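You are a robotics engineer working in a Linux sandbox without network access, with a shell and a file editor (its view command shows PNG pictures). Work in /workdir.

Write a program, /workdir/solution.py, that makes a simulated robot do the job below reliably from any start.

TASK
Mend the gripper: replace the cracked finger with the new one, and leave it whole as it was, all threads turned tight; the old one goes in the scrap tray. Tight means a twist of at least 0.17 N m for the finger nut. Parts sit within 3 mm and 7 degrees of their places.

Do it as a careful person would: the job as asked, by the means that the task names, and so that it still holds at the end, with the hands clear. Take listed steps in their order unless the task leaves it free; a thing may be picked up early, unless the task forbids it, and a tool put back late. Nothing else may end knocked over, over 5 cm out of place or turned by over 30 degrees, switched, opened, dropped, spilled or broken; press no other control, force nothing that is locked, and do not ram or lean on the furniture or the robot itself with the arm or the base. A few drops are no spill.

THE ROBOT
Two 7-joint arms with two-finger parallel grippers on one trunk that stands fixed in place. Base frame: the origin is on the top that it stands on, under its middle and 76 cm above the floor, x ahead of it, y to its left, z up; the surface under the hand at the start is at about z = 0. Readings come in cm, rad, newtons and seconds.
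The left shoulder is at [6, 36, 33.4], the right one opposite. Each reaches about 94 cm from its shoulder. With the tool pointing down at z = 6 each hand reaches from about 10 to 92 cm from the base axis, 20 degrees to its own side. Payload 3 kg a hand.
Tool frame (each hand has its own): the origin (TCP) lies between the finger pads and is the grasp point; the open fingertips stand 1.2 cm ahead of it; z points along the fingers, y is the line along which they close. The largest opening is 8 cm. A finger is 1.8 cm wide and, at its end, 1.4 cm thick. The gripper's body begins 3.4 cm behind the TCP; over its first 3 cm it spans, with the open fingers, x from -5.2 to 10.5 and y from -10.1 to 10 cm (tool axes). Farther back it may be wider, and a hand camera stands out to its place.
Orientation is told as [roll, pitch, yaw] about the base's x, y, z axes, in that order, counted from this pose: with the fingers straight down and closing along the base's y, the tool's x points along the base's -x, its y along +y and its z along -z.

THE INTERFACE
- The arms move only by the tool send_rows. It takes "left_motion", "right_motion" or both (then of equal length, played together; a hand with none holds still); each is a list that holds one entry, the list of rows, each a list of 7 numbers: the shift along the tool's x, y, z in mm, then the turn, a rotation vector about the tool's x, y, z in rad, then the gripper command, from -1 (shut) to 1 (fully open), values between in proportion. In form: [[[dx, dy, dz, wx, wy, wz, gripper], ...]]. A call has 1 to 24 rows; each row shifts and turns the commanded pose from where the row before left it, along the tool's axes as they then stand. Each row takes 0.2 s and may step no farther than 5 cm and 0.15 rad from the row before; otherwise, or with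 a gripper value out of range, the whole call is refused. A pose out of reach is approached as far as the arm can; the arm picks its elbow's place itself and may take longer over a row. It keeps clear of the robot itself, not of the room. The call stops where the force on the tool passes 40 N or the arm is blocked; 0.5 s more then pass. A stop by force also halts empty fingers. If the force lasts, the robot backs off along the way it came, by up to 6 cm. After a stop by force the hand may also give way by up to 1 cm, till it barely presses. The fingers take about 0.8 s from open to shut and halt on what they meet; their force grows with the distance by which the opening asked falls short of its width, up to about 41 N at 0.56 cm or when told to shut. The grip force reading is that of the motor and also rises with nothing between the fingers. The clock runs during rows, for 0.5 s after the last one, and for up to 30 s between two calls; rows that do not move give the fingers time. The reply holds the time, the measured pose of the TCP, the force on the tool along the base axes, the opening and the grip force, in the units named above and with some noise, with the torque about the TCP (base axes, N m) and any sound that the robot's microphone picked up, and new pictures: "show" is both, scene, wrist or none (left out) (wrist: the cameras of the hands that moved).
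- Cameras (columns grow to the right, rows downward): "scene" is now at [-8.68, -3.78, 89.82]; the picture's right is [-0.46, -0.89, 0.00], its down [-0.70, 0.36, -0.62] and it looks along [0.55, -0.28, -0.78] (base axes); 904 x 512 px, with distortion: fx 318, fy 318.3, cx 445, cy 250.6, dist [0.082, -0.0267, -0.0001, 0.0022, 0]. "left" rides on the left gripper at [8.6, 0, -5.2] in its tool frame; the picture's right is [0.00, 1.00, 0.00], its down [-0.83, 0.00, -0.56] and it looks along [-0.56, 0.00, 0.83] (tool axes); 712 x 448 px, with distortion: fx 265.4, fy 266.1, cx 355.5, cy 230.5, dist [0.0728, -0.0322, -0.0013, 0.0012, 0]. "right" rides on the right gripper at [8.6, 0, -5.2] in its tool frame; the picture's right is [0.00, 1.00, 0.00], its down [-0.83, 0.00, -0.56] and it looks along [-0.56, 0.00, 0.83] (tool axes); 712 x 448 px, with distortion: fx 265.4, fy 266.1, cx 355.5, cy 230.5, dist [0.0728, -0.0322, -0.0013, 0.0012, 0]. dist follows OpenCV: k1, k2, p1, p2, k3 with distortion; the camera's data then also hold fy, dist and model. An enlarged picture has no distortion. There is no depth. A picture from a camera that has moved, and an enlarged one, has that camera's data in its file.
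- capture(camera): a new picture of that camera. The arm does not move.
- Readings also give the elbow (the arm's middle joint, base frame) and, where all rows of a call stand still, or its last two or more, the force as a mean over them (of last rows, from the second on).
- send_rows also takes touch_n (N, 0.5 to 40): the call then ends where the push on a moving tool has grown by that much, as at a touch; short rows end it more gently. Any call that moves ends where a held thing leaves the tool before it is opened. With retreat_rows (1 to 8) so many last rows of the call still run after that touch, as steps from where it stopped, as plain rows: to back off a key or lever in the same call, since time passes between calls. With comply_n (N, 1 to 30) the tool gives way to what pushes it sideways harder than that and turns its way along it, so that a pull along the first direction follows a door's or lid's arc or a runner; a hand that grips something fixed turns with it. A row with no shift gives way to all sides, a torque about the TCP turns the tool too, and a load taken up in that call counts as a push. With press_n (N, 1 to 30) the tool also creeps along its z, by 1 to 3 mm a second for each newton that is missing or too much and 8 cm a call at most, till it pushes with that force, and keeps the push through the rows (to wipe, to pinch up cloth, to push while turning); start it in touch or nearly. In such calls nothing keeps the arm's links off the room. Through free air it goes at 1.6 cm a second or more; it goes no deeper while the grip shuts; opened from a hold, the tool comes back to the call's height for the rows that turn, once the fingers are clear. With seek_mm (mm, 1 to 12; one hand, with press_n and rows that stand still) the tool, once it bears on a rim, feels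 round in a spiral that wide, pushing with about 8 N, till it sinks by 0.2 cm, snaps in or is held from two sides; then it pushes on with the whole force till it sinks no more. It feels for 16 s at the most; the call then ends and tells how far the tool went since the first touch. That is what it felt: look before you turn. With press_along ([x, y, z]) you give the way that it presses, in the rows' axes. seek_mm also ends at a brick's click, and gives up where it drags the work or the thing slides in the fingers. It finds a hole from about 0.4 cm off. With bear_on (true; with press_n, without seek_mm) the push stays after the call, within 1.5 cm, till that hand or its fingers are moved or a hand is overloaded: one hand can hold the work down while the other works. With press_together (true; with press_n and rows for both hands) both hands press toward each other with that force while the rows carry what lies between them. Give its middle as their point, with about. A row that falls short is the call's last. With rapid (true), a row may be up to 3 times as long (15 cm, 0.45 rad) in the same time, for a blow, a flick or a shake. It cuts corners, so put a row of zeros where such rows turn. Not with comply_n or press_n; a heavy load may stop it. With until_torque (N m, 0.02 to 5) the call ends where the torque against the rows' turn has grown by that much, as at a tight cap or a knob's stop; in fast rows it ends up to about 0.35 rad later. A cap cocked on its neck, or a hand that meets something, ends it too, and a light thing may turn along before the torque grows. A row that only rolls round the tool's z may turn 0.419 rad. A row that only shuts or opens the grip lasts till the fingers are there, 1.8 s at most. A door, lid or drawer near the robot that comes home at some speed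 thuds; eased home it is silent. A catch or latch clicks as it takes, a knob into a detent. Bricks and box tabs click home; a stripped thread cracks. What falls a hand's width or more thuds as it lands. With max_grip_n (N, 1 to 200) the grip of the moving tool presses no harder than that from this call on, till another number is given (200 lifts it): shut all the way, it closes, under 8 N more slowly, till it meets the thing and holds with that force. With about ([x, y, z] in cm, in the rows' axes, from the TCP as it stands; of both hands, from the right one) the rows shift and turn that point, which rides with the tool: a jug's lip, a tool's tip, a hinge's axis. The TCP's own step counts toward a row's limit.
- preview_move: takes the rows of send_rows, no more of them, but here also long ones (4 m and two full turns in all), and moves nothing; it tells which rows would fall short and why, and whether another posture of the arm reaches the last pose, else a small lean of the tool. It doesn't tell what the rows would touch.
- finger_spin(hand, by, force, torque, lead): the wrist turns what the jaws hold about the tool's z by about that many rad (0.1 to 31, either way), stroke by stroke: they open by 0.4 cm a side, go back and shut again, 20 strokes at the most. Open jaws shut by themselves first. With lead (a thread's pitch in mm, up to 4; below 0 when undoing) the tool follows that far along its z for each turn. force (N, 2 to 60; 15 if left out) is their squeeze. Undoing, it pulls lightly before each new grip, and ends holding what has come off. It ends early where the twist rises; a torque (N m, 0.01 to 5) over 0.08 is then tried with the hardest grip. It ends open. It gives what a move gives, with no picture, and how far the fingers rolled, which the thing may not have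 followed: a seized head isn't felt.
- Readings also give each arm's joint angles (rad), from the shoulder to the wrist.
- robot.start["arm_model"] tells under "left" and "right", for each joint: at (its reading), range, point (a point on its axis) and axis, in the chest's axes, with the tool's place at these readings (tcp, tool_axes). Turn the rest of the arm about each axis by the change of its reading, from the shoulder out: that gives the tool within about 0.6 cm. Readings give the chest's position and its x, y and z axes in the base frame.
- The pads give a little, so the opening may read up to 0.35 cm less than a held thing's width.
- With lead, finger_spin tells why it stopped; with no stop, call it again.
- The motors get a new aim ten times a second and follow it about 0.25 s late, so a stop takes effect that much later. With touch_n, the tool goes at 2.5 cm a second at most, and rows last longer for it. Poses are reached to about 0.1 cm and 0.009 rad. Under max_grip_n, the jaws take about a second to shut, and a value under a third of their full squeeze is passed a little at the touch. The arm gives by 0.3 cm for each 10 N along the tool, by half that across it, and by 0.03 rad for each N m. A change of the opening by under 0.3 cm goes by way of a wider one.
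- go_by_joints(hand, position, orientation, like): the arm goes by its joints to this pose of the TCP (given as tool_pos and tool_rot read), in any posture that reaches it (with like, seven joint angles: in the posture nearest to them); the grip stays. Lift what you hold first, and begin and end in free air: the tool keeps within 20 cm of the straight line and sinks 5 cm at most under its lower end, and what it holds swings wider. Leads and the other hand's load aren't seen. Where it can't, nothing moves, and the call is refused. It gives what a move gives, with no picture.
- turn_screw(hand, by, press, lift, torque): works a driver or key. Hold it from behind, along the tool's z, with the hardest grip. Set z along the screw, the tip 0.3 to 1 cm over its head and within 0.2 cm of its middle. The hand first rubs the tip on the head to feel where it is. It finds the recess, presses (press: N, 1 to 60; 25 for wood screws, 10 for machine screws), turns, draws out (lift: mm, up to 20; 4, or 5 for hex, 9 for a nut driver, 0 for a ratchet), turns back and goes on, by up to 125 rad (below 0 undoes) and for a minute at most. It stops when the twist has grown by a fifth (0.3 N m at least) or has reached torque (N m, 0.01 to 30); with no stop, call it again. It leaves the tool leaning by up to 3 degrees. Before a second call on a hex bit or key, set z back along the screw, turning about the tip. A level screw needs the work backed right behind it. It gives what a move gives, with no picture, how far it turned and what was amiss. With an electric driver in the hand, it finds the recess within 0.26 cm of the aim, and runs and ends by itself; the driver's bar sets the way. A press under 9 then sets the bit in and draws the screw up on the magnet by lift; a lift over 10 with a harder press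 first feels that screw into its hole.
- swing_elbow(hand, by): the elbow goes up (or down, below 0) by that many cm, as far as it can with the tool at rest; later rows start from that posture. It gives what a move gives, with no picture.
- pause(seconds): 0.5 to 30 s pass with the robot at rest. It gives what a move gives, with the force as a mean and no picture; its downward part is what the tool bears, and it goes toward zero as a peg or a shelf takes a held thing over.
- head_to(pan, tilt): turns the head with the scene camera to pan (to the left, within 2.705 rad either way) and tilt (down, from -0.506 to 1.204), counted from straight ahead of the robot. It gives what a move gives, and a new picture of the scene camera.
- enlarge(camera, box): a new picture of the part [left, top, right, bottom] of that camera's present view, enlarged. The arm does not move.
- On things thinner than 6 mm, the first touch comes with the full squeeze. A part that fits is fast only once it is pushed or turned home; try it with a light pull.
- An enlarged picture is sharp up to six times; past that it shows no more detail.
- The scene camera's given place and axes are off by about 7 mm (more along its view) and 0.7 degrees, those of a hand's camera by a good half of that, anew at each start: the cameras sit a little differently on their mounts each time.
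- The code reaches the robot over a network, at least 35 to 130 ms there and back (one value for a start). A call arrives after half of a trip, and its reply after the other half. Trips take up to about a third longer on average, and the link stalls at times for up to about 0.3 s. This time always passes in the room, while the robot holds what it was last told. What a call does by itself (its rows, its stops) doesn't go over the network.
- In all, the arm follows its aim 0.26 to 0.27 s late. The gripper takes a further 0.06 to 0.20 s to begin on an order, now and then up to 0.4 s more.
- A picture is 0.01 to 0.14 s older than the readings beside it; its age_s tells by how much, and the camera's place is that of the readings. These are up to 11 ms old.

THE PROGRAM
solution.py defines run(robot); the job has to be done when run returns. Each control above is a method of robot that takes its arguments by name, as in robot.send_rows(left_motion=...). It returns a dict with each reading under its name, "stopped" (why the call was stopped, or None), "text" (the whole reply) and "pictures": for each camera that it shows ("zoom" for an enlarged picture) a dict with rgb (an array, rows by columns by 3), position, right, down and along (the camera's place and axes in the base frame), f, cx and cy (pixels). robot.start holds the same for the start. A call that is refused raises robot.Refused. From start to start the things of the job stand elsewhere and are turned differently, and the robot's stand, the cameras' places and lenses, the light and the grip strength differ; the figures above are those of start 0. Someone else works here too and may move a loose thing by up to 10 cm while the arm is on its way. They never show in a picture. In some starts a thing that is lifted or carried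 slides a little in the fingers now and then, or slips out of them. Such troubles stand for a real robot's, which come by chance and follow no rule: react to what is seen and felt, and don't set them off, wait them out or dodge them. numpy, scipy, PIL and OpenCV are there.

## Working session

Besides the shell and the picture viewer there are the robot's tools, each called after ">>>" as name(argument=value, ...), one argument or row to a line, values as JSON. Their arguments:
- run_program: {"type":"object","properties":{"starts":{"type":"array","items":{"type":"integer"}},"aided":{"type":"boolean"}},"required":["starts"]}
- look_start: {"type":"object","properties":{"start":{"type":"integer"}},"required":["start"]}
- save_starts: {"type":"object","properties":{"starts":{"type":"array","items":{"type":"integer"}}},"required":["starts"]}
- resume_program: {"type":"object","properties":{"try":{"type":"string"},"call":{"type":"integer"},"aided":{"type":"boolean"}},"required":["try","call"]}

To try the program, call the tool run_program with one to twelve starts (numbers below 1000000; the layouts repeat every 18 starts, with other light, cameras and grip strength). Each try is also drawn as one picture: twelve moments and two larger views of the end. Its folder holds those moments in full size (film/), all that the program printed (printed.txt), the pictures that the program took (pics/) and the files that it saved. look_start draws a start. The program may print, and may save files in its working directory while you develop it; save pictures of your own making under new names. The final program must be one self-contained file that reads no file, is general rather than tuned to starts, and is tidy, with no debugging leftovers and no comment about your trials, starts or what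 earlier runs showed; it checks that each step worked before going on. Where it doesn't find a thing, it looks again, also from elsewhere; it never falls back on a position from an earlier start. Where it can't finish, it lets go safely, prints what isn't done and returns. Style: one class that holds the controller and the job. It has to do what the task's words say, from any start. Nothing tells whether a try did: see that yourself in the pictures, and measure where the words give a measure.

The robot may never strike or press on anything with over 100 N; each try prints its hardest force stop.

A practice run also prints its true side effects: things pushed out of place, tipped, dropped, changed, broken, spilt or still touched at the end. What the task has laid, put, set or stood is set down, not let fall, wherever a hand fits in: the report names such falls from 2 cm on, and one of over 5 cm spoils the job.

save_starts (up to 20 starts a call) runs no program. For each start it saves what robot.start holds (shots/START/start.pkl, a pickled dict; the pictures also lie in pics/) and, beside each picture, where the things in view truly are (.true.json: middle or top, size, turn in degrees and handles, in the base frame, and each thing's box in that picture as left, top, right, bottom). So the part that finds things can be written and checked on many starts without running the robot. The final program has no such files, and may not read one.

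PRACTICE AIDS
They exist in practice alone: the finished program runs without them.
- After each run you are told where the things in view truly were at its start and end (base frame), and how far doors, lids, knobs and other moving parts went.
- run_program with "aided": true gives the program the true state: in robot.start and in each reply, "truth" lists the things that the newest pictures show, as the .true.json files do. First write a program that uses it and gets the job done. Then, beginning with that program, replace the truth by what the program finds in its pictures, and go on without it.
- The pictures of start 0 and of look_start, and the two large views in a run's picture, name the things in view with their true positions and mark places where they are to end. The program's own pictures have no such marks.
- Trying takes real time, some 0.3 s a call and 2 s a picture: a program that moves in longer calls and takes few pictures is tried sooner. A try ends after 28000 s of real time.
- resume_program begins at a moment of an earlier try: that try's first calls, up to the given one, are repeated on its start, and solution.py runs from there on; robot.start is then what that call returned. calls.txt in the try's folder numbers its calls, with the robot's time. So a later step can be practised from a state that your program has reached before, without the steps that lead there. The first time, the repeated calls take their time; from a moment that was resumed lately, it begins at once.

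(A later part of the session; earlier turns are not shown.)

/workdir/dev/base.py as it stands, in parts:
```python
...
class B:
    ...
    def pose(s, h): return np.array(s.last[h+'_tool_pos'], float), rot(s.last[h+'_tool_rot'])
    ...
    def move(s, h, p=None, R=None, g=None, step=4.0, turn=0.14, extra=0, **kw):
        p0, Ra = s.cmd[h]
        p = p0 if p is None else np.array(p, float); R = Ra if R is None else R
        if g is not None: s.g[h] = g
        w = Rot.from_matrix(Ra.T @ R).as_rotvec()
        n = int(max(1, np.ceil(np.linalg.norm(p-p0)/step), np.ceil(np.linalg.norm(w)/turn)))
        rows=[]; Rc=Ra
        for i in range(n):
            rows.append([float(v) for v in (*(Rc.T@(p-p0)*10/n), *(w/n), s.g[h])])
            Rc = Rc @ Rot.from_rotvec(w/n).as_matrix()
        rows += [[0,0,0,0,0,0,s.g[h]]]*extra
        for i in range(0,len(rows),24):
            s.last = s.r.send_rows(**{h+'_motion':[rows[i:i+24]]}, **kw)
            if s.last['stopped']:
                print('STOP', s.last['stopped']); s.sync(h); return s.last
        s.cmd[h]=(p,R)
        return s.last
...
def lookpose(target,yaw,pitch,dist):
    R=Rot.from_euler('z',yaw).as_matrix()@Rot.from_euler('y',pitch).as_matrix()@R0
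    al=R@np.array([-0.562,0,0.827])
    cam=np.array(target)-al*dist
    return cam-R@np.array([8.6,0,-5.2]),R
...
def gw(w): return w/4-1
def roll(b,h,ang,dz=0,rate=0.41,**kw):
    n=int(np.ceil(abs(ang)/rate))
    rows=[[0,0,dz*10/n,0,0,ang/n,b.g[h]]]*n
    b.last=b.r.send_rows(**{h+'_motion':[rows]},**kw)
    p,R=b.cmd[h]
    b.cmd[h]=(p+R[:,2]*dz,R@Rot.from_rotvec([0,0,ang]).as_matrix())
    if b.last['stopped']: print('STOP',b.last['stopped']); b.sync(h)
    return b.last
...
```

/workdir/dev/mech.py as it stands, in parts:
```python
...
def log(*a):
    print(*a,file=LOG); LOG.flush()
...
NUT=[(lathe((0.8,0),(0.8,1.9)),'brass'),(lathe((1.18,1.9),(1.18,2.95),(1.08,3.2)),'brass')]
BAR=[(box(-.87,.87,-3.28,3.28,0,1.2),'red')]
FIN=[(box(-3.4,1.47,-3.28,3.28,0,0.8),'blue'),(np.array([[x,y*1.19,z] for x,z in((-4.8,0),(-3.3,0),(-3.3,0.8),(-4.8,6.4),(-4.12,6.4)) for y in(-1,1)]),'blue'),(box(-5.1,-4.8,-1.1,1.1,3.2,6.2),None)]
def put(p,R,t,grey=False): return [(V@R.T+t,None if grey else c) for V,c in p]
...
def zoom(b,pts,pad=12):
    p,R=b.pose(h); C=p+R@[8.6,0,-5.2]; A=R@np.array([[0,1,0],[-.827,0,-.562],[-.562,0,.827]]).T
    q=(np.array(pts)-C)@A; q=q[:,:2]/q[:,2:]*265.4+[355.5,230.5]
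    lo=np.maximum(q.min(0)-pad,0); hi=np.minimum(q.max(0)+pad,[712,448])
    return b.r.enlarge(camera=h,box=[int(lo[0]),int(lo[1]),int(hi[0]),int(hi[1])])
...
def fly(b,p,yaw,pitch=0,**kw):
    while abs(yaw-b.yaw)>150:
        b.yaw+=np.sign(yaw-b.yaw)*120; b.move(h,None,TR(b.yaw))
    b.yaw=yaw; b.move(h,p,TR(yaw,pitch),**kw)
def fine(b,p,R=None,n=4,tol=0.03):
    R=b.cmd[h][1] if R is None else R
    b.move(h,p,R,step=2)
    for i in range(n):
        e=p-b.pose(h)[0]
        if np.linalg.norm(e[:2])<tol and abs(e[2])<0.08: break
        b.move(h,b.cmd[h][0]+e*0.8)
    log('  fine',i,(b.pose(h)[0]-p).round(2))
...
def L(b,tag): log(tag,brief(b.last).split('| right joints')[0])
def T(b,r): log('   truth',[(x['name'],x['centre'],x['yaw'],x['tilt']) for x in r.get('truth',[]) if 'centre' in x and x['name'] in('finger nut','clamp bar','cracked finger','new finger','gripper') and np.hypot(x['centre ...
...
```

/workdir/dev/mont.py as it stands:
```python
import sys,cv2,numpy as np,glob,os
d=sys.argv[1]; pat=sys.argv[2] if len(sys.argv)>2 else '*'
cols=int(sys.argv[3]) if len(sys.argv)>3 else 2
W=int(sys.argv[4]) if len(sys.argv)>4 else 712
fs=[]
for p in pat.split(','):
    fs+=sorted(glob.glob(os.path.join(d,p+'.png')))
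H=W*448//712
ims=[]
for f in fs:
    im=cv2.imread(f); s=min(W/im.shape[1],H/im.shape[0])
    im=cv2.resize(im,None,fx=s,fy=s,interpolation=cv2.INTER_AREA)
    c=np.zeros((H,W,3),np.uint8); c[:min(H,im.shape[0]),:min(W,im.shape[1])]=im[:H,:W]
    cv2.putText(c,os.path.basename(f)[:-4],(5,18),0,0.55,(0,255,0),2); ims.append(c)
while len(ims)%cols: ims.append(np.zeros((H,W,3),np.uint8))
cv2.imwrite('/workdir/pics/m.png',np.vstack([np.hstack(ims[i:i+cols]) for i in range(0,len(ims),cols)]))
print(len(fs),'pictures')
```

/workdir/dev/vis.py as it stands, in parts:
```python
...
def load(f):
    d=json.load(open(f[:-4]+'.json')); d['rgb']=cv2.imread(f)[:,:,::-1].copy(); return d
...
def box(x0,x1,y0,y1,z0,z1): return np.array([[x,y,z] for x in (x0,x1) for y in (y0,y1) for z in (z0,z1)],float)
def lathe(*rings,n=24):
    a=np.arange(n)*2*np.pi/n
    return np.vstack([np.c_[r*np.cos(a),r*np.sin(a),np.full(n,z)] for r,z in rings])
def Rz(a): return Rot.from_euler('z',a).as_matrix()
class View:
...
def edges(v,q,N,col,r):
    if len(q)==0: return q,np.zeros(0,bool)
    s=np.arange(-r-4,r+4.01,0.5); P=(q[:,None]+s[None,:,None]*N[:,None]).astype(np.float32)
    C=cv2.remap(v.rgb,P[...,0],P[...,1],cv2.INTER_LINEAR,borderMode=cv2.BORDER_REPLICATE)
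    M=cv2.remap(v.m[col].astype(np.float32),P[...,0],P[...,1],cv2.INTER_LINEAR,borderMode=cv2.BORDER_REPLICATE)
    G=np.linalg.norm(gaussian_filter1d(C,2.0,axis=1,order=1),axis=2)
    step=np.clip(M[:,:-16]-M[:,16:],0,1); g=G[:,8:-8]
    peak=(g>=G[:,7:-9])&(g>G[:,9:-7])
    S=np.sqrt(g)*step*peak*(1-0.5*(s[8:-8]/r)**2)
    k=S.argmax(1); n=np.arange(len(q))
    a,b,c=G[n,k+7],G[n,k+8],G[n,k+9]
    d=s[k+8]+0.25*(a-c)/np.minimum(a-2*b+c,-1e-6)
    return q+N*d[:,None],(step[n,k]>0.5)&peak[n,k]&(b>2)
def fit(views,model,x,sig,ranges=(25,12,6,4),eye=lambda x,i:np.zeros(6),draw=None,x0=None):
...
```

```bash
cd /workdir; d=$(ls -d runs/* | tail -1); ls $d; grep -v '^stroke' $d/log.txt | cut -c1-330; grep '^stroke' $d/log.txt | cut -d'|' -f1,2,4,6
```

```text
calls.txt
film
film.png
log.txt
pics
printed.txt
solution.py
calib [np.float64(-0.30524), np.float64(-0.09869), np.float64(0.46878), np.float64(-0.00479), np.float64(-0.00155), np.float64(-0.00039), np.float64(52.61663), np.float64(-25.7865), np.float64(9.62467), np.float64(0.78447)] 0.5866096255772882 0.5864077669902913
  fine 3 [ 0.04  0.04 -0.03]
pull t: 113.7 | tool_pos: [59.02, -22.57, 17.06] | tool_rot: [0.003, 0.0, -2.79] | ft_force: [1.0, 0.6, -0.9] | ft_torque: [0.02, -0.03, 0.02] | grip_width: 2.28 | gripper_force: 23.8 
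   truth [('new finger', [65.5, -36.1, 4.1], -168.0, 0), ('clamp bar', [57.4, -21.0, 11.1], 46.0, 0), ('finger nut', [59.1, -22.5, 18.7], -82.0, 0), ('finger nut', [55.7, -19.3, 13.3], 46.0, 0), ('cracked finger', [56.1, -22.2, 12.9], 46.0, 0), ('gripper', [52.6, -25.8, 6.9], 46.0, 0)]
down t: 133.7 | tool_pos: [75.94, -15.17, 4.52] | tool_rot: [-0.002, -0.002, 0.787] | ft_force: [0.2, 0.0, 0.8] | ft_torque: [-0.01, 0.02, 0.01] | grip_width: 2.28 | gripper_force: 24.0 
  fine 1 [-0.01 -0.03  0.05]
pull t: 229.9 | tool_pos: [55.7, -19.3, 16.95] | tool_rot: [-0.001, 0.0, -2.8] | ft_force: [-0.1, -0.5, -0.7] | ft_torque: [-0.04, 0.03, 0.02] | grip_width: 2.27 | gripper_force: 23.4 
   truth [('new finger', [65.4, -36.1, 4.1], -168.0, 0), ('clamp bar', [57.4, -20.9, 11.1], 46.0, 0), ('finger nut', [75.9, -15.2, 2.5], 123.0, 0), ('finger nut', [55.7, -19.2, 18.5], -82.0, 1), ('cracked finger', [56.1, -22.1, 12.9], 46.0, 0), ('gripper', [52.7, -25.7, 6.9], 46.0, 0)]
down t: 250.2 | tool_pos: [72.45, -11.72, 4.53] | tool_rot: [0.002, 0.004, 0.776] | ft_force: [-0.3, 0.1, 0.3] | ft_torque: [0.02, -0.03, 0.0] | grip_width: 2.27 | gripper_force: 23.5 
   truth [('new finger', [65.4, -36.1, 4.1], -168.0, 0), ('clamp bar', [57.4, -20.9, 11.1], 46.0, 0), ('finger nut', [75.9, -15.2, 2.5], 123.0, 0), ('finger nut', [72.4, -11.7, 2.5], 123.0, 0), ('cracked finger', [56.1, -22.1, 12.9], 46.0, 0), ('gripper', [52.7, -25.7, 6.9], 46.0, 0)]
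  fine 1 [ 0.   -0.01  0.04]
bar t: 259.9 | tool_pos: [57.43, -20.96, 12.06] | tool_rot: [0.0, 0.197, 0.794] | ft_force: [-2.6, 1.2, 0.6] | mean force: [-0.8, 0.72, 0.25] | ft_torque: [-0.02, 0.0, -0.03] | grip_width: 6.52 | gripper_force: 23.5 
bar up t: 262.5 | tool_pos: [57.55, -21.06, 15.15] | tool_rot: [-0.002, 0.195, 0.792] | ft_force: [-0.7, 0.4, -0.8] | ft_torque: [-0.01, 0.02, 0.01] | grip_width: 6.52 | gripper_force: 23.1 
   truth [('new finger', [65.4, -36.1, 4.1], -168.0, 0), ('clamp bar', [57.6, -21.0, 19.1], 45.0, 0), ('finger nut', [75.9, -15.2, 2.5], 123.0, 0), ('finger nut', [72.4, -11.7, 2.5], 123.0, 0), ('cracked finger', [56.1, -22.1, 12.9], 46.0, 0), ('gripper', [52.7, -25.7, 6.9], 46.0, 0)]
down t: 269.8 | tool_pos: [66.79, -7.4, 2.45] | tool_rot: [-0.002, 0.197, 0.792] | ft_force: [-0.5, -0.5, 0.2] | ft_torque: [0.0, -0.01, 0.0] | grip_width: 6.52 | gripper_force: 23.7 
   truth [('new finger', [65.4, -36.1, 4.1], -168.0, 0), ('clamp bar', [66.8, -7.4, 1.5], 46.0, 0), ('finger nut', [75.9, -15.3, 2.5], 123.0, 0), ('finger nut', [72.4, -11.7, 2.5], 123.0, 0), ('cracked finger', [56.1, -22.1, 12.9], 46.0, 0), ('gripper', [52.7, -25.7, 6.9], 46.0, 0)]
  fine 3 [-0.08 -0.01  0.07]
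old t: 281.6 | tool_pos: [54.23, -24.17, 15.27] | tool_rot: [0.0, 0.0, 0.784] | ft_force: [0.3, -0.4, -0.3] | mean force: [-0.12, -0.1, 0.17] | ft_torque: [-0.01, 0.0, 0.0] | grip_width: 2.36 | gripper_force: 27.2 
old up t: 284.8 | tool_pos: [54.16, -24.16, 19.01] | tool_rot: [0.0, 0.0, 0.784] | ft_force: [-0.2, -0.3, -0.3] | ft_torque: [-0.02, -0.01, -0.01] | grip_width: 2.36 | gripper_force: 27.7 
   truth [('new finger', [65.4, -36.1, 4.1], -168.0, 0), ('clamp bar', [66.8, -7.4, 1.5], 46.0, 0), ('finger nut', [75.9, -15.3, 2.5], 123.0, 0), ('finger nut', [72.4, -11.7, 2.5], 123.0, 0), ('cracked finger', [56.2, -22.0, 21.5], 46.0, 0), ('gripper', [52.7, -25.7, 6.9], 46.0, 0)]
down t: 292.9 | tool_pos: [37.61, -43.37, 6.88] | tool_rot: [0.004, 0.002, 0.783] | ft_force: [-1.0, 0.6, 0.0] | ft_torque: [0.02, -0.01, 0.0] | grip_width: 2.36 | gripper_force: 27.4 
   truth [('new finger', [65.4, -36.1, 4.1], -168.0, 0), ('clamp bar', [66.8, -7.4, 1.5], 46.0, 0), ('finger nut', [75.9, -15.3, 2.5], 123.0, 0), ('finger nut', [72.4, -11.7, 2.5], 123.0, 0), ('cracked finger', [39.5, -41.4, 4.5], 46.0, 0), ('gripper', [52.7, -25.7, 6.9], 46.0, 0)]
   truth [('new finger', [65.4, -36.1, 4.1], -168.0, 0), ('clamp bar', [66.8, -7.4, 1.5], 46.0, 0), ('finger nut', [75.9, -15.3, 2.5], 123.0, 0), ('finger nut', [72.4, -11.7, 2.5], 123.0, 0), ('cracked finger', [39.5, -41.4, 4.5], 46.0, 0), ('gripper', [52.7, -25.7, 6.9], 46.0, 0)]
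stroke t: 32.7 | tool_pos: [59.12, -22.51, 15.0] | ft_force: [5.1, 3.0, -0.6] | grip_width: 2.28 
stroke t: 41.3 | tool_pos: [59.08, -22.54, 15.14] | ft_force: [-0.3, 0.9, 0.4] | grip_width: 2.28 
stroke t: 49.9 | tool_pos: [59.0, -22.57, 15.23] | ft_force: [-3.4, 1.7, -0.8] | grip_width: 2.26 
stroke t: 58.7 | tool_pos: [59.01, -22.51, 15.33] | ft_force: [-0.3, 1.7, -0.2] | grip_width: 2.29 
stroke t: 66.8 | tool_pos: [58.99, -22.56, 15.44] | ft_force: [-2.3, 2.3, -2.6] | grip_width: 2.26 
stroke t: 76.5 | tool_pos: [59.01, -22.54, 15.56] | ft_force: [-1.9, 2.0, -3.5] | grip_width: 2.27 
stroke t: 86.1 | tool_pos: [58.98, -22.55, 15.77] | ft_force: [-1.8, 3.6, 0.5] | grip_width: 2.27 
stroke t: 95.1 | tool_pos: [59.0, -22.53, 15.82] | ft_force: [-0.7, 0.5, -0.6] | grip_width: 2.27 
stroke t: 103.5 | tool_pos: [58.96, -22.56, 15.97] | ft_force: [-3.8, 2.4, -3.6] | grip_width: 2.23 
stroke t: 112.3 | tool_pos: [59.02, -22.58, 16.09] | ft_force: [-1.6, 0.3, 0.0] | grip_width: 2.28 
stroke t: 147.6 | tool_pos: [55.61, -19.3, 15.04] | ft_force: [-4.1, 0.8, -0.4] | grip_width: 2.29 
stroke t: 156.4 | tool_pos: [55.69, -19.28, 15.06] | ft_force: [-1.4, 4.7, -0.7] | grip_width: 2.28 
stroke t: 165.0 | tool_pos: [55.61, -19.28, 15.17] | ft_force: [-4.2, 1.5, -1.1] | grip_width: 2.28 
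stroke t: 173.9 | tool_pos: [55.54, -19.27, 15.31] | ft_force: [-7.0, 0.5, 0.2] | grip_width: 2.29 
stroke t: 182.5 | tool_pos: [55.58, -19.26, 15.41] | ft_force: [-6.0, 3.2, -1.9] | grip_width: 2.29 
stroke t: 191.3 | tool_pos: [55.6, -19.28, 15.53] | ft_force: [-7.9, 1.9, 0.3] | grip_width: 2.26 
stroke t: 199.9 | tool_pos: [55.58, -19.27, 15.69] | ft_force: [-5.8, 0.8, 3.3] | grip_width: 2.25 
stroke t: 208.7 | tool_pos: [55.56, -19.26, 15.82] | ft_force: [-7.0, 1.7, 1.5] | grip_width: 2.28 
stroke t: 218.5 | tool_pos: [55.69, -19.37, 15.78] | ft_force: [-2.4, 1.9, -6.7] | grip_width: 2.23 
stroke t: 228.5 | tool_pos: [55.75, -19.27, 16.06] | ft_force: [1.2, 3.1, 1.4] | grip_width: 2.27 
```

```bash
cd /workdir; ls runs/007_start0/pics | grep png | tr '\n' ' '; python3 dev/mont.py runs/007_start0/pics '0[5-9]*zoom,1*zoom,2*zoom' 4 450; tail -32 runs/007_start0/calls.txt | tr '\n' ';'
```

```text
000_left.png 000_right.png 000_scene.png 003_zoom.png 006_zoom.png 009_zoom.png 011_zoom.png 014_zoom.png 078_zoom.png 082_zoom.png 085_zoom.png 089_zoom.png 150_zoom.png 153_zoom.png 157_zoom.png 160_zoom.png 169_zoom.png 176_zoom.png 185_zoom.png 196_zoom.png 205_zoom.png 207_zoom.png 209_zoom.png 211_zoom.png 213_zoom.png 216_right.png 17 pictures
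149 272.2 s send_rows;150 273.6 s send_rows;151 275.6 s send_rows;152 275.7 s enlarge;153 277.1 s send_rows;154 277.9 s send_rows;155 278.7 s send_rows;156 279.5 s send_rows;157 280.2 s send_rows;158 281.6 s send_rows;159 284.8 s send_rows;160 285.9 s send_rows;161 286.9 s send_rows;162 287.0 s enlarge;163 289.0 s send_rows;164 290.9 s send_rows;165 292.9 s send_rows;166 294.2 s send_rows;167 295.5 s send_rows;168 296.7 s send_rows;169 299.9 s send_rows;170 299.9 s enlarge;171 301.8 s send_rows;172 301.9 s enlarge;173 305.1 s send_rows;174 305.1 s enlarge;175 308.3 s send_rows;176 308.4 s enlarge;177 309.6 s send_rows;178 309.7 s enlarge;179 312.9 s send_rows;180 313.0 s capture;
```

View /workdir/pics/m.png

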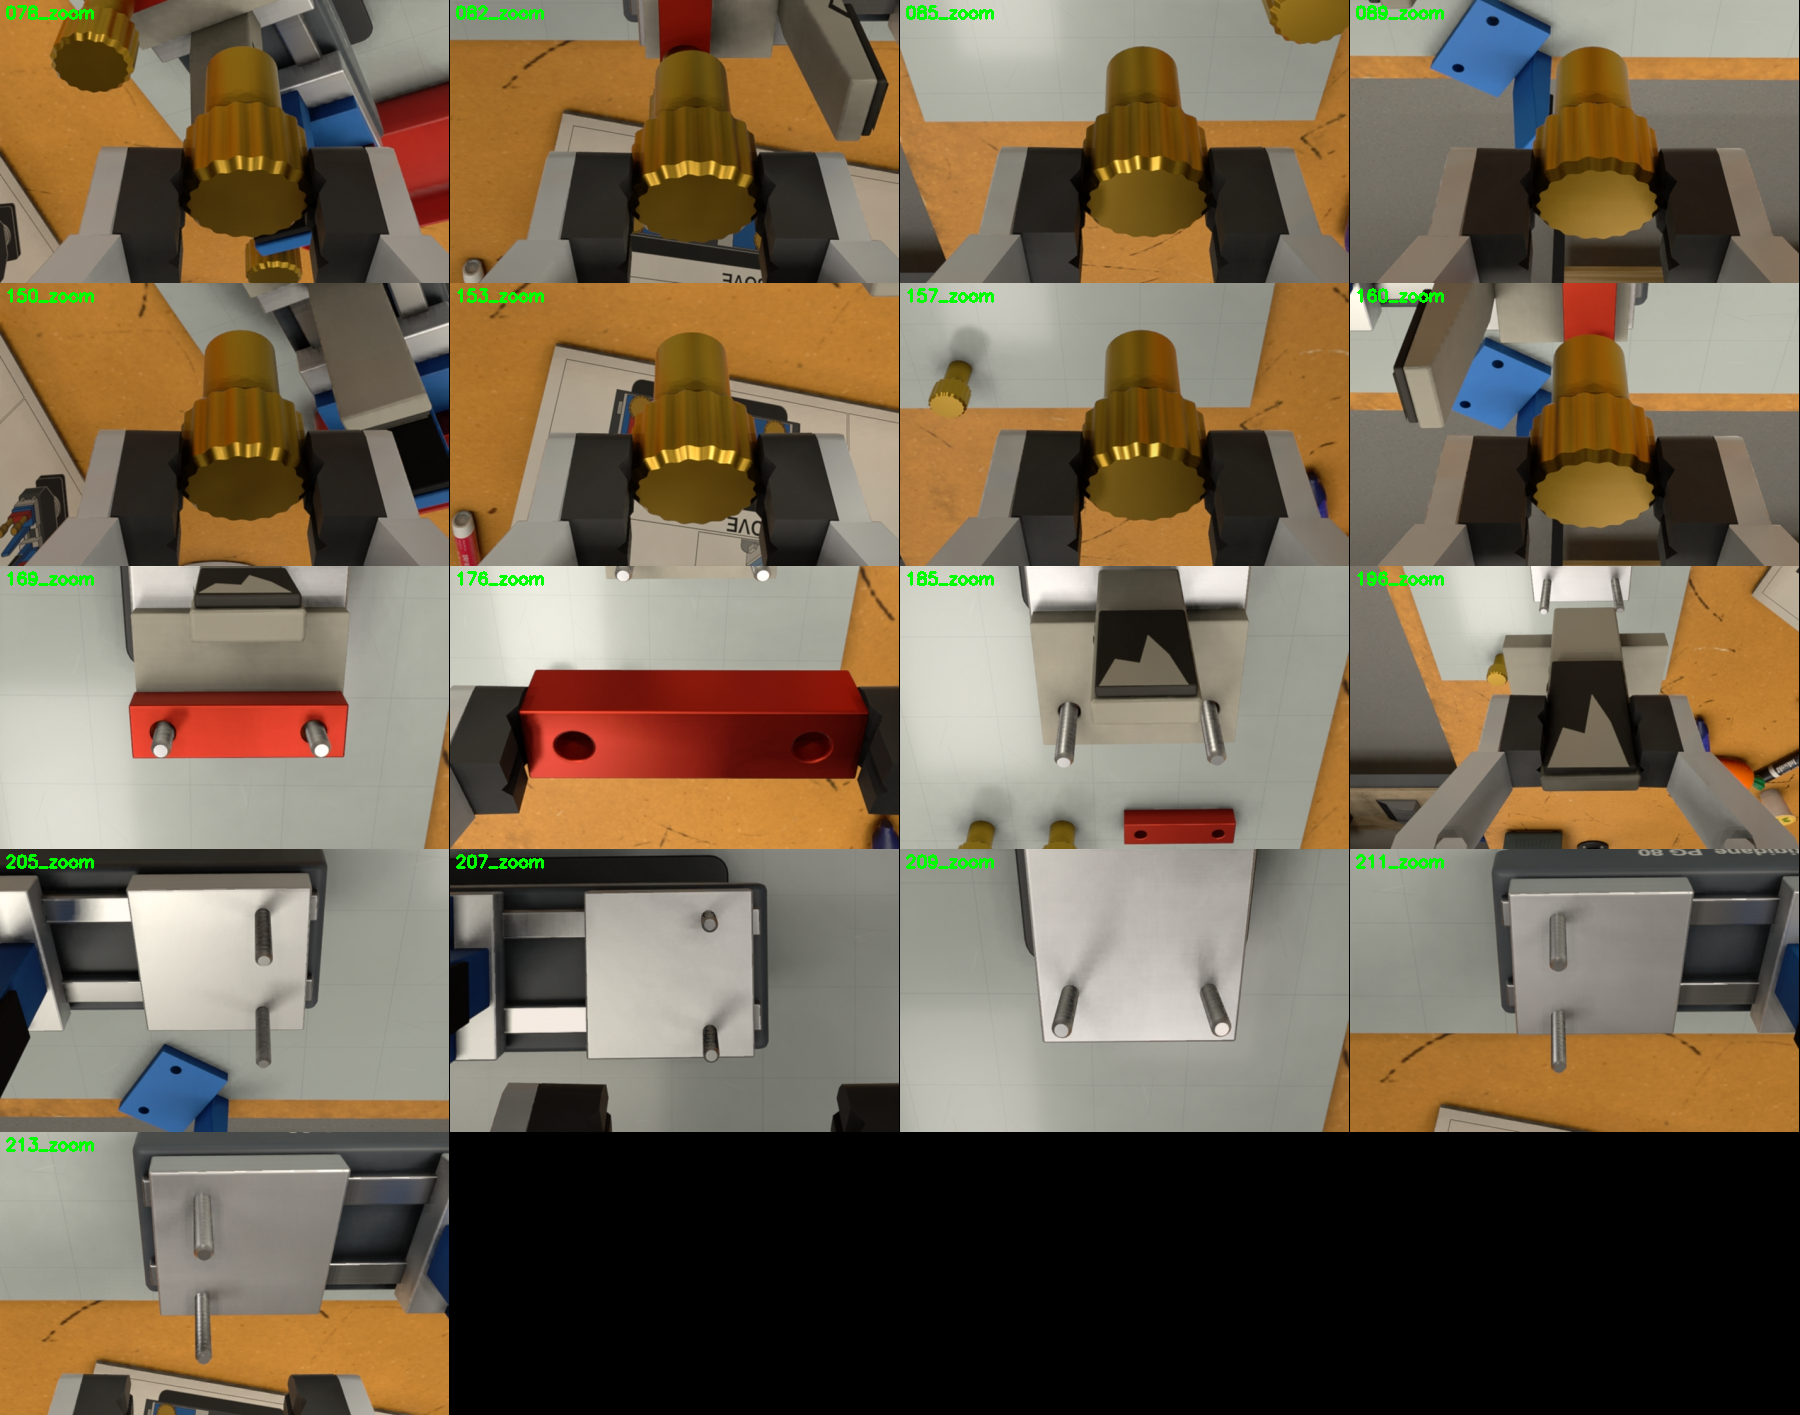

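```bash
cd /workdir; python3 - <<'EOF'
s=open('dev/vis.py').read()
s=s.replace("""    M=cv2.remap(v.m[col]""","""    M=0*C[...,0] if col=='steel' else cv2.remap(v.m[col]""")
s=s.replace("g=G[:,8:-8]\n","g=G[:,8:-8]\n    if col=='steel': Y=C.mean(2); step=0.6+0.4*(Y[:,:-16]<Y[:,16:])\n")
open('dev/vis.py','w').write(s)
EOF
cat >> dev/mech.py <<'EOF'
STUD=[(lathe((0.29,0),(0.29,3.1),(0.21,3.2),n=12),'steel')]
EYE=np.array([-0.30524,-0.09869,0.46878,-0.00479,-0.00155,-0.00039])
def far(g):
    Q=Rz(g[3]+np.pi); o=g[:3]+Q@[6.8,0,0]
    return put(FIN,Q,o)+put(BAR,Q,o+[0,0,0.8])+put(NUT,Q,o+Q@[0,2.3,2])+put(NUT,Q,o+Q@[0,-2.3,2])
def studs(g,z=0):
    return [s for v in(-2.3,2.3) for s in put([(lathe((0.29,z),(0.29,3.1),(0.21,3.2),n=12),'steel')],np.eye(3),g[:3]+Rz(g[3])@[6.8,v,0])]
def pads(p,R,w):
    return [s for k in(1,-1) for s in put([(box(-.9,.9,k*w/2,k*(w/2+1.4),-.9,1.0),None)],R,p)]
EOF
cat > dev/t1.py <<'EOF'
import os; os.chdir('/tmp')
for f in('base','vis','mech'): exec(open(f'/workdir/dev/{f}.py').read())
P='/workdir/runs/007_start0/pics/'
g=np.array([52.7,-25.72,9.625,np.radians(46)])
for n,z in(('169',2.0),('185',0.8),('205',0),('207',0),('209',0),('211',0),('213',0)):
    v=View(load(P+n+'_zoom.png'))
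    x,m,fr=fit([v],lambda x,n:studs(x,z),g,[.2,.2,1e-3,.03],eye=lambda x,i:EYE,ranges=(8,5,3),draw=f'/workdir/pics/s{n}_')
    print(n,x[:3]+Rz(x[3])@[6.8,0,0],np.degrees(x[3]).round(2),round(m,2),round(fr,2))
EOF
python3 dev/t1.py; python3 dev/mont.py pics 's169_0,s185_0,s207_0,s211_0' 2 800
```

```text
169 [ 57.315 -20.781   9.625] 45.8 0.52 0.81
185 [ 57.311 -20.807   9.625] 44.31 0.36 0.8
205 [ 57.401 -20.81    9.625] 45.67 0.34 1.0
207 [ 57.37  -20.821   9.625] 45.62 0.19 0.96
209 [ 57.309 -20.779   9.625] 45.72 0.25 0.98
211 [ 57.3   -20.814   9.625] 45.67 0.62 0.85
213 [ 57.338 -20.813   9.625] 45.74 0.49 0.82
4 pictures
```

View /workdir/pics/m.png

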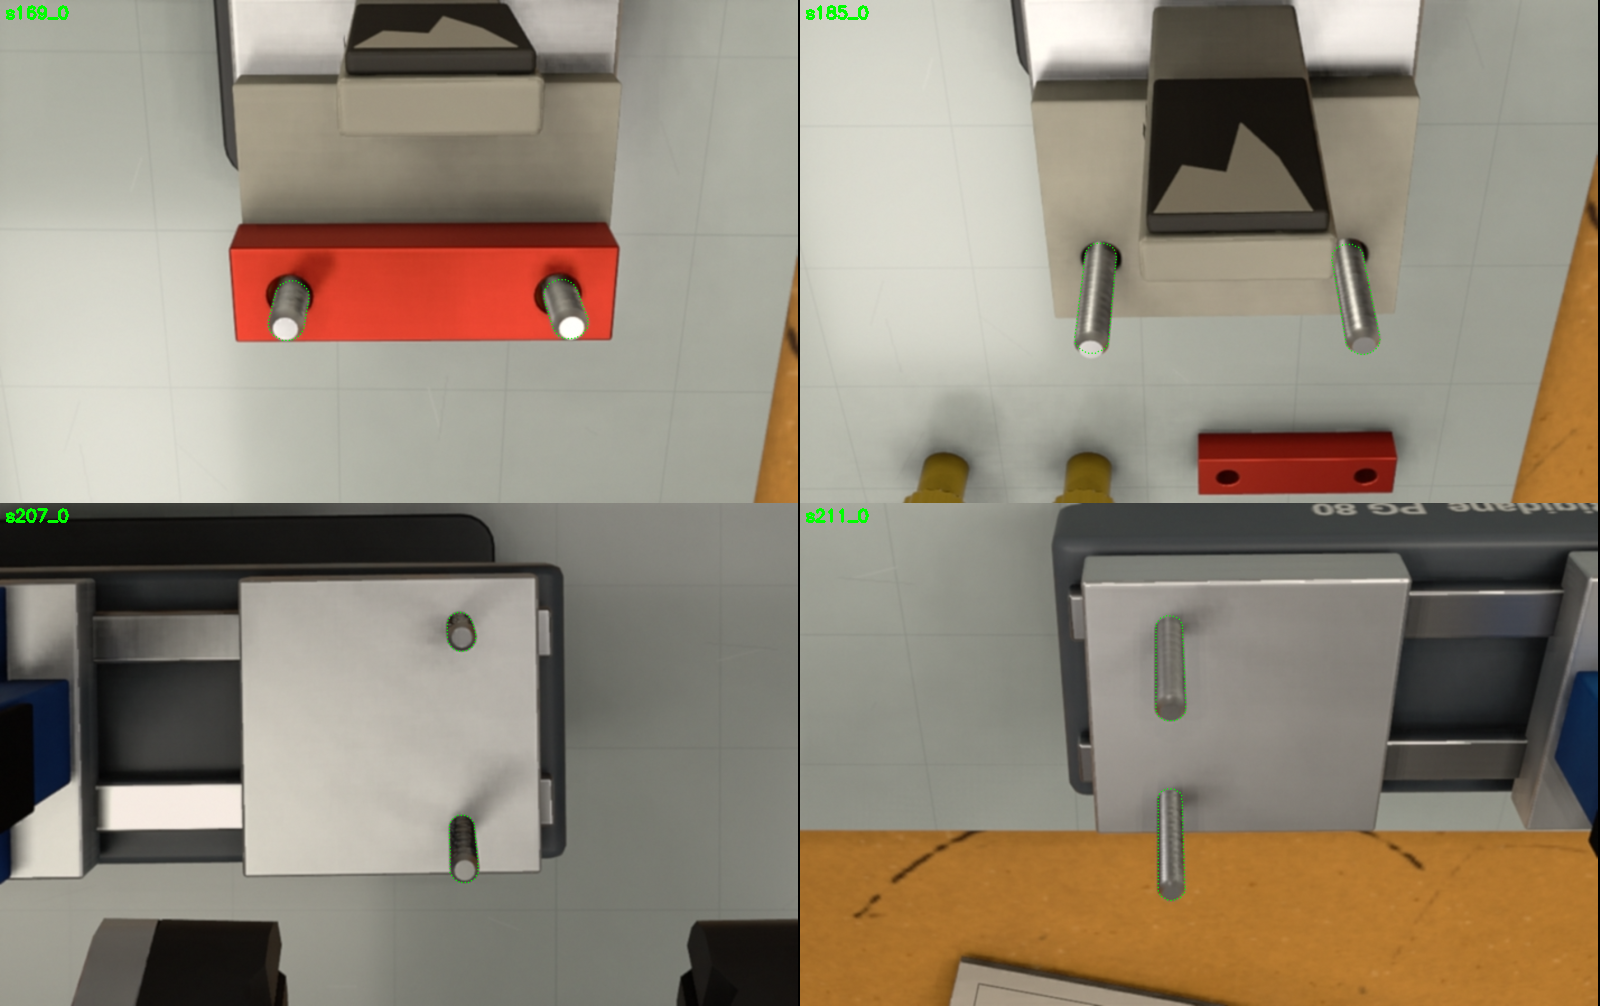

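```bash
cd /workdir; cat >> dev/mech.py <<'EOF'
def allpts(s): return np.vstack([V for V,_ in s])
def see(b,pts,pad=12):
    r=zoom(b,pts,pad); T(b,r); return View(r['pictures']['zoom'])
def held(b,part,R,t):
    b.move(h,extra=1); p,Q=b.pose(h); w=b.last['right_grip_width']
    v=see(b,allpts(put(part,Q@R,p+Q@t)))
    def mod(x,n): return put(part,Q@Rot.from_rotvec(x[3:]).as_matrix()@R,p+Q@(t+x[:3]))+pads(p,Q,w)
    x,m,fr=fit([v],mod,np.zeros(6),[.3,.1,.3,.03,.1,.03],eye=lambda x,i:EYE,ranges=(25,12,6,4))
    log('held',x[:3].round(3),np.degrees(x[3:]).round(2),round(m,2),round(fr,2))
    return Rot.from_rotvec(x[3:]).as_matrix()@R,t+x[:3]
def loose(b,part,x,yaw):
    p,R=lookpose(x[:3]+[0,0,1],np.radians(yaw),0.25,22); fly(b,p,yaw,0.25,extra=1)
    mod=lambda x,n:put(part,Rz(x[3]),x[:3])
    v=see(b,allpts(mod(x,0)))
    x,m,fr=fit([v],mod,x,[1,1,.02,.2],eye=lambda x,i:EYE,ranges=(25,12,6,4)); log('loose',x,round(m,2),round(fr,2)); return x
def rel(b,x):
    p,Q=b.pose(h); return Q.T@Rz(x[3]),Q.T@(x[:3]-p)
def aim(R,t,Rw,tw):
    Q=Rw@R.T; return tw-Q@t,Q
def probe(b,p,Q,d,tag,n=2.5):
    fine(b,p,Q,n=3); p0=b.pose(h)[0]
    b.move(h,b.cmd[h][0]+[0,0,-d],step=0.12,touch_n=n); b.move(h,extra=2)
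    log(tag,'start off',(p0-p).round(2),'sank',round(p0[2]-b.pose(h)[0][2],2),'of',d,'end off',(b.pose(h)[0]-p)[:2].round(2),b.last.get('right_mean force'))
EOF
cat > dev/e7.py <<'EOF'
def run(robot):
    b=B(robot); b.yaw=45; b.g[h]=gw(3.6)
    g=np.array([52.67,-25.69,9.625,np.radians(45.7)]); g[:2]=np.array([57.335,-20.81])-(Rz(g[3])@[6.8,0,0])[:2]
    G=lambda u,v,z:g[:3]+Rz(g[3])@[u,v,z]
    fly(b,G(17,-12,5),135,g=gw(1)); b.move(h,G(17,-12,-7)); b.move(h,G(17,-12,-8.5),step=0.1,touch_n=2); L(b,'tip'); b.move(h,extra=2); L(b,'tip')
    b.move(h,b.cmd[h][0]+[0,0,-.2],extra=2); L(b,'+2mm'); 
    for i in range(3): b.move(h,extra=2); L(b,'zero')
    b.move(h,b.cmd[h][0]+[0,0,5]); L(b,'up 5'); b.move(h,G(17,-12,14),g=gw(4.5))
    a=np.radians(-168); x=np.array([65.4+1.8*np.cos(a),-36.1+1.8*np.sin(a),0.825,a])
    x=loose(b,FIN,x,12); yaw=np.degrees(x[3])+180; yaw=(yaw+180)%360-180
    pg=x[:3]+Rz(x[3])@[-4.45,0,5.7]
    fly(b,pg+[0,0,4],yaw); fine(b,pg); R,t=rel(b,x); b.move(h,g=-1,max_grip_n=40); L(b,'new')
    b.move(h,np.r_[pg[:2],24]); R,t=held(b,FIN,R,t)
    p,Q=aim(R,t,Rz(g[3]),G(6.8,0,3.5)); b.move(h,p+[0,0,4],Q); b.yaw=45; R,t=held(b,FIN,R,t)
    for du,dv,dy in((0,0,0),(.1,0,0),(-.1,0,0),(0,.1,0),(0,-.1,0),(.17,0,0),(-.17,0,0),(0,.17,0),(0,-.17,0),(0,0,.04),(.25,0,0),(0,.25,0)):
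        p,Q=aim(R,t,Rz(g[3]+dy),G(6.8+du,dv,3.5)); probe(b,p,Q,0.9,f'probe {du} {dv} {dy}')
        b.move(h,b.cmd[h][0]+[0,0,1.2],step=0.3)
        if abs(du)+abs(dv)>0.15: R,t=held(b,FIN,R,t)
    p,Q=aim(R,t,Rz(g[3]),G(6.8,0,3.5)); probe(b,p,Q,3.8,'seat',n=4)
    b.move(h,g=gw(3.6),extra=1); b.move(h,b.cmd[h][0]+[0,0,6]); see(b,allpts(studs(g)),40)
EOF
cat dev/base.py dev/vis.py dev/mech.py dev/e7.py | sed "s/print('STOP', s.last\['stopped'\]); //; s/print('STOP',b.last\['stopped'\]); //" > solution.py
```

```text
(no output)
```

>>> resume_program(
  try="007_start0",
  call=179,
  aided=true,
)

```text
start 0: the program ran to its end; ended at 451 s after 120 calls; force stops 0; side effects: none; picture: runs/008_start0/film.png
truly, at the start (base frame, cm): new finger middle [65.5, -36.0, 4.1], turned -168.0 degrees; clamp bar middle [57.5, -21.1, 11.1], turned 45.0 degrees; new finger middle [49.1, -29.3, 12.9], turned -135.0 degrees; clamp bar middle [47.9, -30.6, 11.1], turned 45.0 degrees; finger nut middle [59.1, -22.6, 13.3], turned 45.0 degrees; finger nut middle [55.9, -19.4, 13.3], turned 45.0 degrees; finger nut middle [49.5, -32.2, 13.3], turned 45.0 degrees; finger nut middle [46.2, -29.0, 13.3], turned 45.0 degrees; cracked finger middle [56.2, -22.3, 12.9], turned 45.0 degrees; scrap tray top [39.6, -41.7, 1.3], turned 45.0 degrees; scrap tray middle [39.6, -41.7, 2.4], turned 45.0 degrees; gripper middle [52.7, -25.8, 6.9], turned 45.0 degrees; gripper leaflet middle [27.4, -4.4, 13.3], turned 30.0 degrees; gripper service board middle [54.8, -27.9, 0.5], turned 45.0 degrees; toy eggplant middle [68.9, 15.5, 1.6], turned 54.0 degrees; small screwdriver middle [54.2, 23.9, 0.7], turned 92.0 degrees
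truly, at the end (base frame, cm): new finger middle [56.0, -22.1, 12.9], turned 46.0 degrees; clamp bar middle [66.8, -7.4, 1.5], turned 46.0 degrees; new finger middle [49.2, -29.3, 12.9], turned -134.0 degrees; clamp bar middle [47.9, -30.6, 11.1], turned 46.0 degrees; finger nut middle [75.9, -15.2, 2.5], turned 123.0 degrees; finger nut middle [72.4, -11.7, 2.5], turned 123.0 degrees; finger nut middle [49.6, -32.2, 13.3], turned 46.0 degrees; finger nut middle [46.3, -29.0, 13.3], turned 46.0 degrees; cracked finger middle [39.5, -41.4, 4.5], turned 46.0 degrees; scrap tray top [39.6, -41.8, 1.3], turned 45.0 degrees; gripper middle [52.7, -25.7, 6.9], turned 46.0 degrees; gripper service board middle [54.8, -28.0, 0.5], turned 45.0 degrees; scrap tray middle [39.6, -41.8, 2.4], turned 45.0 degrees; gripper leaflet middle [27.4, -4.4, 13.3], turned 30.0 degrees; flat wooden bar middle [45.5, 28.6, 0.8], turned 72.0 degrees; small play cup middle [36.1, 39.9, 3.0], turned 45.0 degrees
```

```bash
cd /workdir; d=$(ls -d runs/* | tail -1); grep -v '^stroke\|fine' $d/log.txt | sed "s/('clamp bar.*('gripper/('gripper/" | cut -c1-250
```

```text
tip t: 319.2 | tool_pos: [72.93, -21.99, 2.15] | tool_rot: [0.0, 0.0, 2.356] | ft_force: [0.0, -0.1, -0.4] | ft_torque: [-0.01, 0.03, 0.0] | grip_width: 0.9 | gripper_force: 0.1 
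tip t: 320.4 | tool_pos: [72.93, -21.99, 2.15] | tool_rot: [0.0, 0.0, 2.356] | ft_force: [-0.7, -0.5, 0.6] | mean force: [0.0, -0.36, 0.31] | ft_torque: [-0.03, 0.02, -0.02] | grip_width: 0.9 | gripper_force: 0.1 
+2mm t: 321.6 | tool_pos: [72.94, -21.98, 2.15] | tool_rot: [0.0, 0.0, 2.356] | ft_force: [-2.5, -0.3, 3.6] | mean force: [-2.4, -0.05, 4.11] | ft_torque: [0.02, 0.04, 0.0] | grip_width: 0.89 | gripper_force: 0.1 
zero t: 322.7 | tool_pos: [72.94, -21.98, 2.15] | tool_rot: [0.0, 0.0, 2.356] | ft_force: [-1.8, 0.0, 4.4] | mean force: [-1.88, -0.48, 4.36] | ft_torque: [0.02, 0.06, 0.03] | grip_width: 0.89 | gripper_force: 0.2 
zero t: 323.9 | tool_pos: [72.94, -21.98, 2.15] | tool_rot: [0.0, 0.0, 2.356] | ft_force: [-1.4, -0.7, 3.8] | mean force: [-1.86, -0.42, 4.26] | ft_torque: [0.02, 0.01, 0.02] | grip_width: 0.89 | gripper_force: 0.1 
zero t: 325.1 | tool_pos: [72.94, -21.98, 2.15] | tool_rot: [0.0, 0.0, 2.356] | ft_force: [-1.7, -0.4, 4.3] | mean force: [-1.77, -0.64, 4.11] | ft_torque: [0.03, -0.01, -0.01] | grip_width: 0.89 | gripper_force: 0.1 
up 5 t: 326.1 | tool_pos: [72.84, -21.88, 6.73] | tool_rot: [0.0, 0.0, 2.356] | ft_force: [0.6, -0.5, -0.4] | ft_torque: [0.0, 0.02, -0.03] | grip_width: 0.9 | gripper_force: 0.0 
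   truth [('new finger', [65.4, -36.1, 4.1], -168.0, 0), ('gripper', [52.7, -25.7, 6.9], 46.0, 0)]
loose [ 63.609 -36.401   0.833  -2.934] 0.25 0.99
new t: 338.4 | tool_pos: [67.93, -35.48, 6.46] | tool_rot: [0.0, 0.001, 0.214] | ft_force: [0.3, 0.0, 0.3] | mean force: [-0.08, -0.1, -0.12] | ft_torque: [0.02, 0.02, 0.03] | grip_width: 2.35 | gripper_force: 40.6 
   truth [('new finger', [65.7, -36.0, 21.7], -168.0, 0), ('gripper', [52.7, -25.7, 6.9], 46.0, 0)]
held [ 0.023  0.128 -0.033] [0.11 0.91 0.11] 0.11 0.97
   truth [('new finger', [56.0, -22.1, 20.3], 46.0, 1), ('gripper', [52.7, -25.7, 6.9], 46.0, 0)]
held [-0.044 -0.159 -0.001] [-0.16 -0.38 -0.02] 0.15 0.82
probe 0 0 0 start off [ 0.02 -0.    0.07] sank 0.94 of 0.9 end off [-0.01 -0.07] [0.09, -0.19, -0.67]
probe 0.1 0 0 start off [ 0.06  0.09 -0.01] sank 0.84 of 0.9 end off [ 0.   -0.02] [0.12, -0.27, -0.62]
probe -0.1 0 0 start off [-0.04  0.05  0.08] sank 0.92 of 0.9 end off [-0.02  0.05] [0.73, 0.88, -0.23]
probe 0 0.1 0 start off [ 0.03  0.01 -0.01] sank 0.48 of 0.9 end off [-0.02 -0.09] [0.72, -0.12, -0.59]
probe 0 -0.1 0 start off [-0.02 -0.    0.  ] sank 0.77 of 0.9 end off [-0.02  0.01] [-0.14, -0.02, -0.92]
probe 0.17 0 0 start off [-0.05 -0.02 -0.02] sank 0.33 of 0.9 end off [-0.01 -0.02] [-1.43, -1.5, 0.23]
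   truth [('new finger', [56.2, -22.0, 17.3], 46.0, 0), ('gripper', [52.7, -25.7, 6.9], 46.0, 0)]
held [ 0.031  0.019 -0.032] [0.22 0.   0.16] 0.12 0.86
probe -0.17 0 0 start off [-0.06  0.13 -0.04] sank 0.29 of 0.9 end off [0.04 0.09] [0.19, 0.34, -0.26]
   truth [('new finger', [56.0, -22.1, 17.2], 46.0, 0), ('gripper', [52.7, -25.7, 6.9], 46.0, 0)]
held [-0.01  -0.012 -0.021] [-0.11  0.13 -0.01] 0.15 0.85
probe 0 0.17 0 start off [-0.02 -0.01  0.07] sank 0.89 of 0.9 end off [ 0.1  -0.07] [0.0, -0.45, -0.61]
   truth [('new finger', [56.1, -22.0, 16.7], 46.0, 1), ('gripper', [52.7, -25.7, 6.9], 46.0, 0)]
held [-0.016  0.009  0.052] [-0.08  0.02  0.01] 0.13 0.87
probe 0 -0.17 0 start off [-0.03  0.01  0.  ] sank 0.26 of 0.9 end off [ 0.   -0.09] [-0.03, -0.1, 0.26]
   truth [('new finger', [56.3, -22.3, 17.2], 46.0, 1), ('gripper', [52.7, -25.7, 6.9], 46.0, 0)]
held [-0.005 -0.019 -0.009] [-0.05  0.07 -0.02] 0.15 0.86
probe 0 0 0.04 start off [-0.07  0.02  0.09] sank 0.45 of 0.9 end off [-0.03  0.08] [0.82, 0.76, -0.77]
probe 0.25 0 0 start off [ 0.   -0.01  0.04] sank 0.29 of 0.9 end off [-0.03 -0.06] [-0.33, -0.4, -0.1]
   truth [('new finger', [56.2, -22.0, 17.3], 46.0, 1), ('gripper', [52.7, -25.7, 6.9], 46.0, 0)]
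held [ 0.026  0.012 -0.01 ] [ 0.14 -0.07 -0.01] 0.14 0.86
probe 0 0.25 0 start off [-0.01  0.07  0.03] sank 0.28 of 0.9 end off [-0.01  0.06] [-0.06, -0.33, 0.15]
   truth [('new finger', [55.9, -21.9, 17.3], 45.0, 0), ('gripper', [52.7, -25.7, 6.9], 46.0, 0)]
held [-0.028 -0.009 -0.003] [0.06 0.02 0.05] 0.16 0.86
seat start off [-0.02  0.   -0.08] sank 3.37 of 3.8 end off [-0.09 -0.02] [0.06, 0.04, 0.38]
   truth [('new finger', [56.0, -22.1, 12.9], 46.0, 0), ('gripper', [52.7, -25.7, 6.9], 46.0, 0)]
```

```bash
cd /workdir; cat > dev/e8.py <<'EOF'
def run(robot):
    b=B(robot); b.yaw=0
    b.move('left',[45,30,42])
    def E(tag):
        p,R=b.pose(h); log(tag,(10*(p-b.cmd[h][0])).round(1),(1000*Rot.from_matrix(R@b.cmd[h][1].T).as_rotvec()).round(0),b.last['t'])
    P=np.array([57.5,-21,22.])
    fly(b,P+[0,0,12],45); E('far')
    for i in range(3): b.move(h,extra=1); E(' zero')
    b.move(h,P); E('down fast')
    for i in range(3): b.move(h,extra=1); E(' zero')
    for d in([0,0,1],[0,0,-1],[1,0,0],[-1,0,0],[-1,0,0],[1,0,0],[0,1,0],[0,-1,0],[0,-1,0],[0,1,0]):
        b.move(h,b.cmd[h][0]+d,step=0.5); E(str(d)); b.move(h); E('    zero')
    for i in range(4):
        b.move(h,b.cmd[h][0]+[0,0,1],step=0.5); E('up'); b.move(h,b.cmd[h][0]+[0,0,-1],step=0.12,touch_n=3); E('down slow')
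    for i in range(6):
        roll(b,h,2.0); E('roll+'); roll(b,h,-2.0); E('roll-')
    for i in range(12):
        b.move(h,b.cmd[h][0]+[0.02,0,0]); E('0.2mm x')
    for i in range(3):
        b.move(h,b.cmd[h][0]+[0,0,-0.1],step=0.1); E('1mm z')
EOF
cat dev/base.py dev/vis.py dev/mech.py dev/e8.py > solution.py
```

```text
(no output)
```

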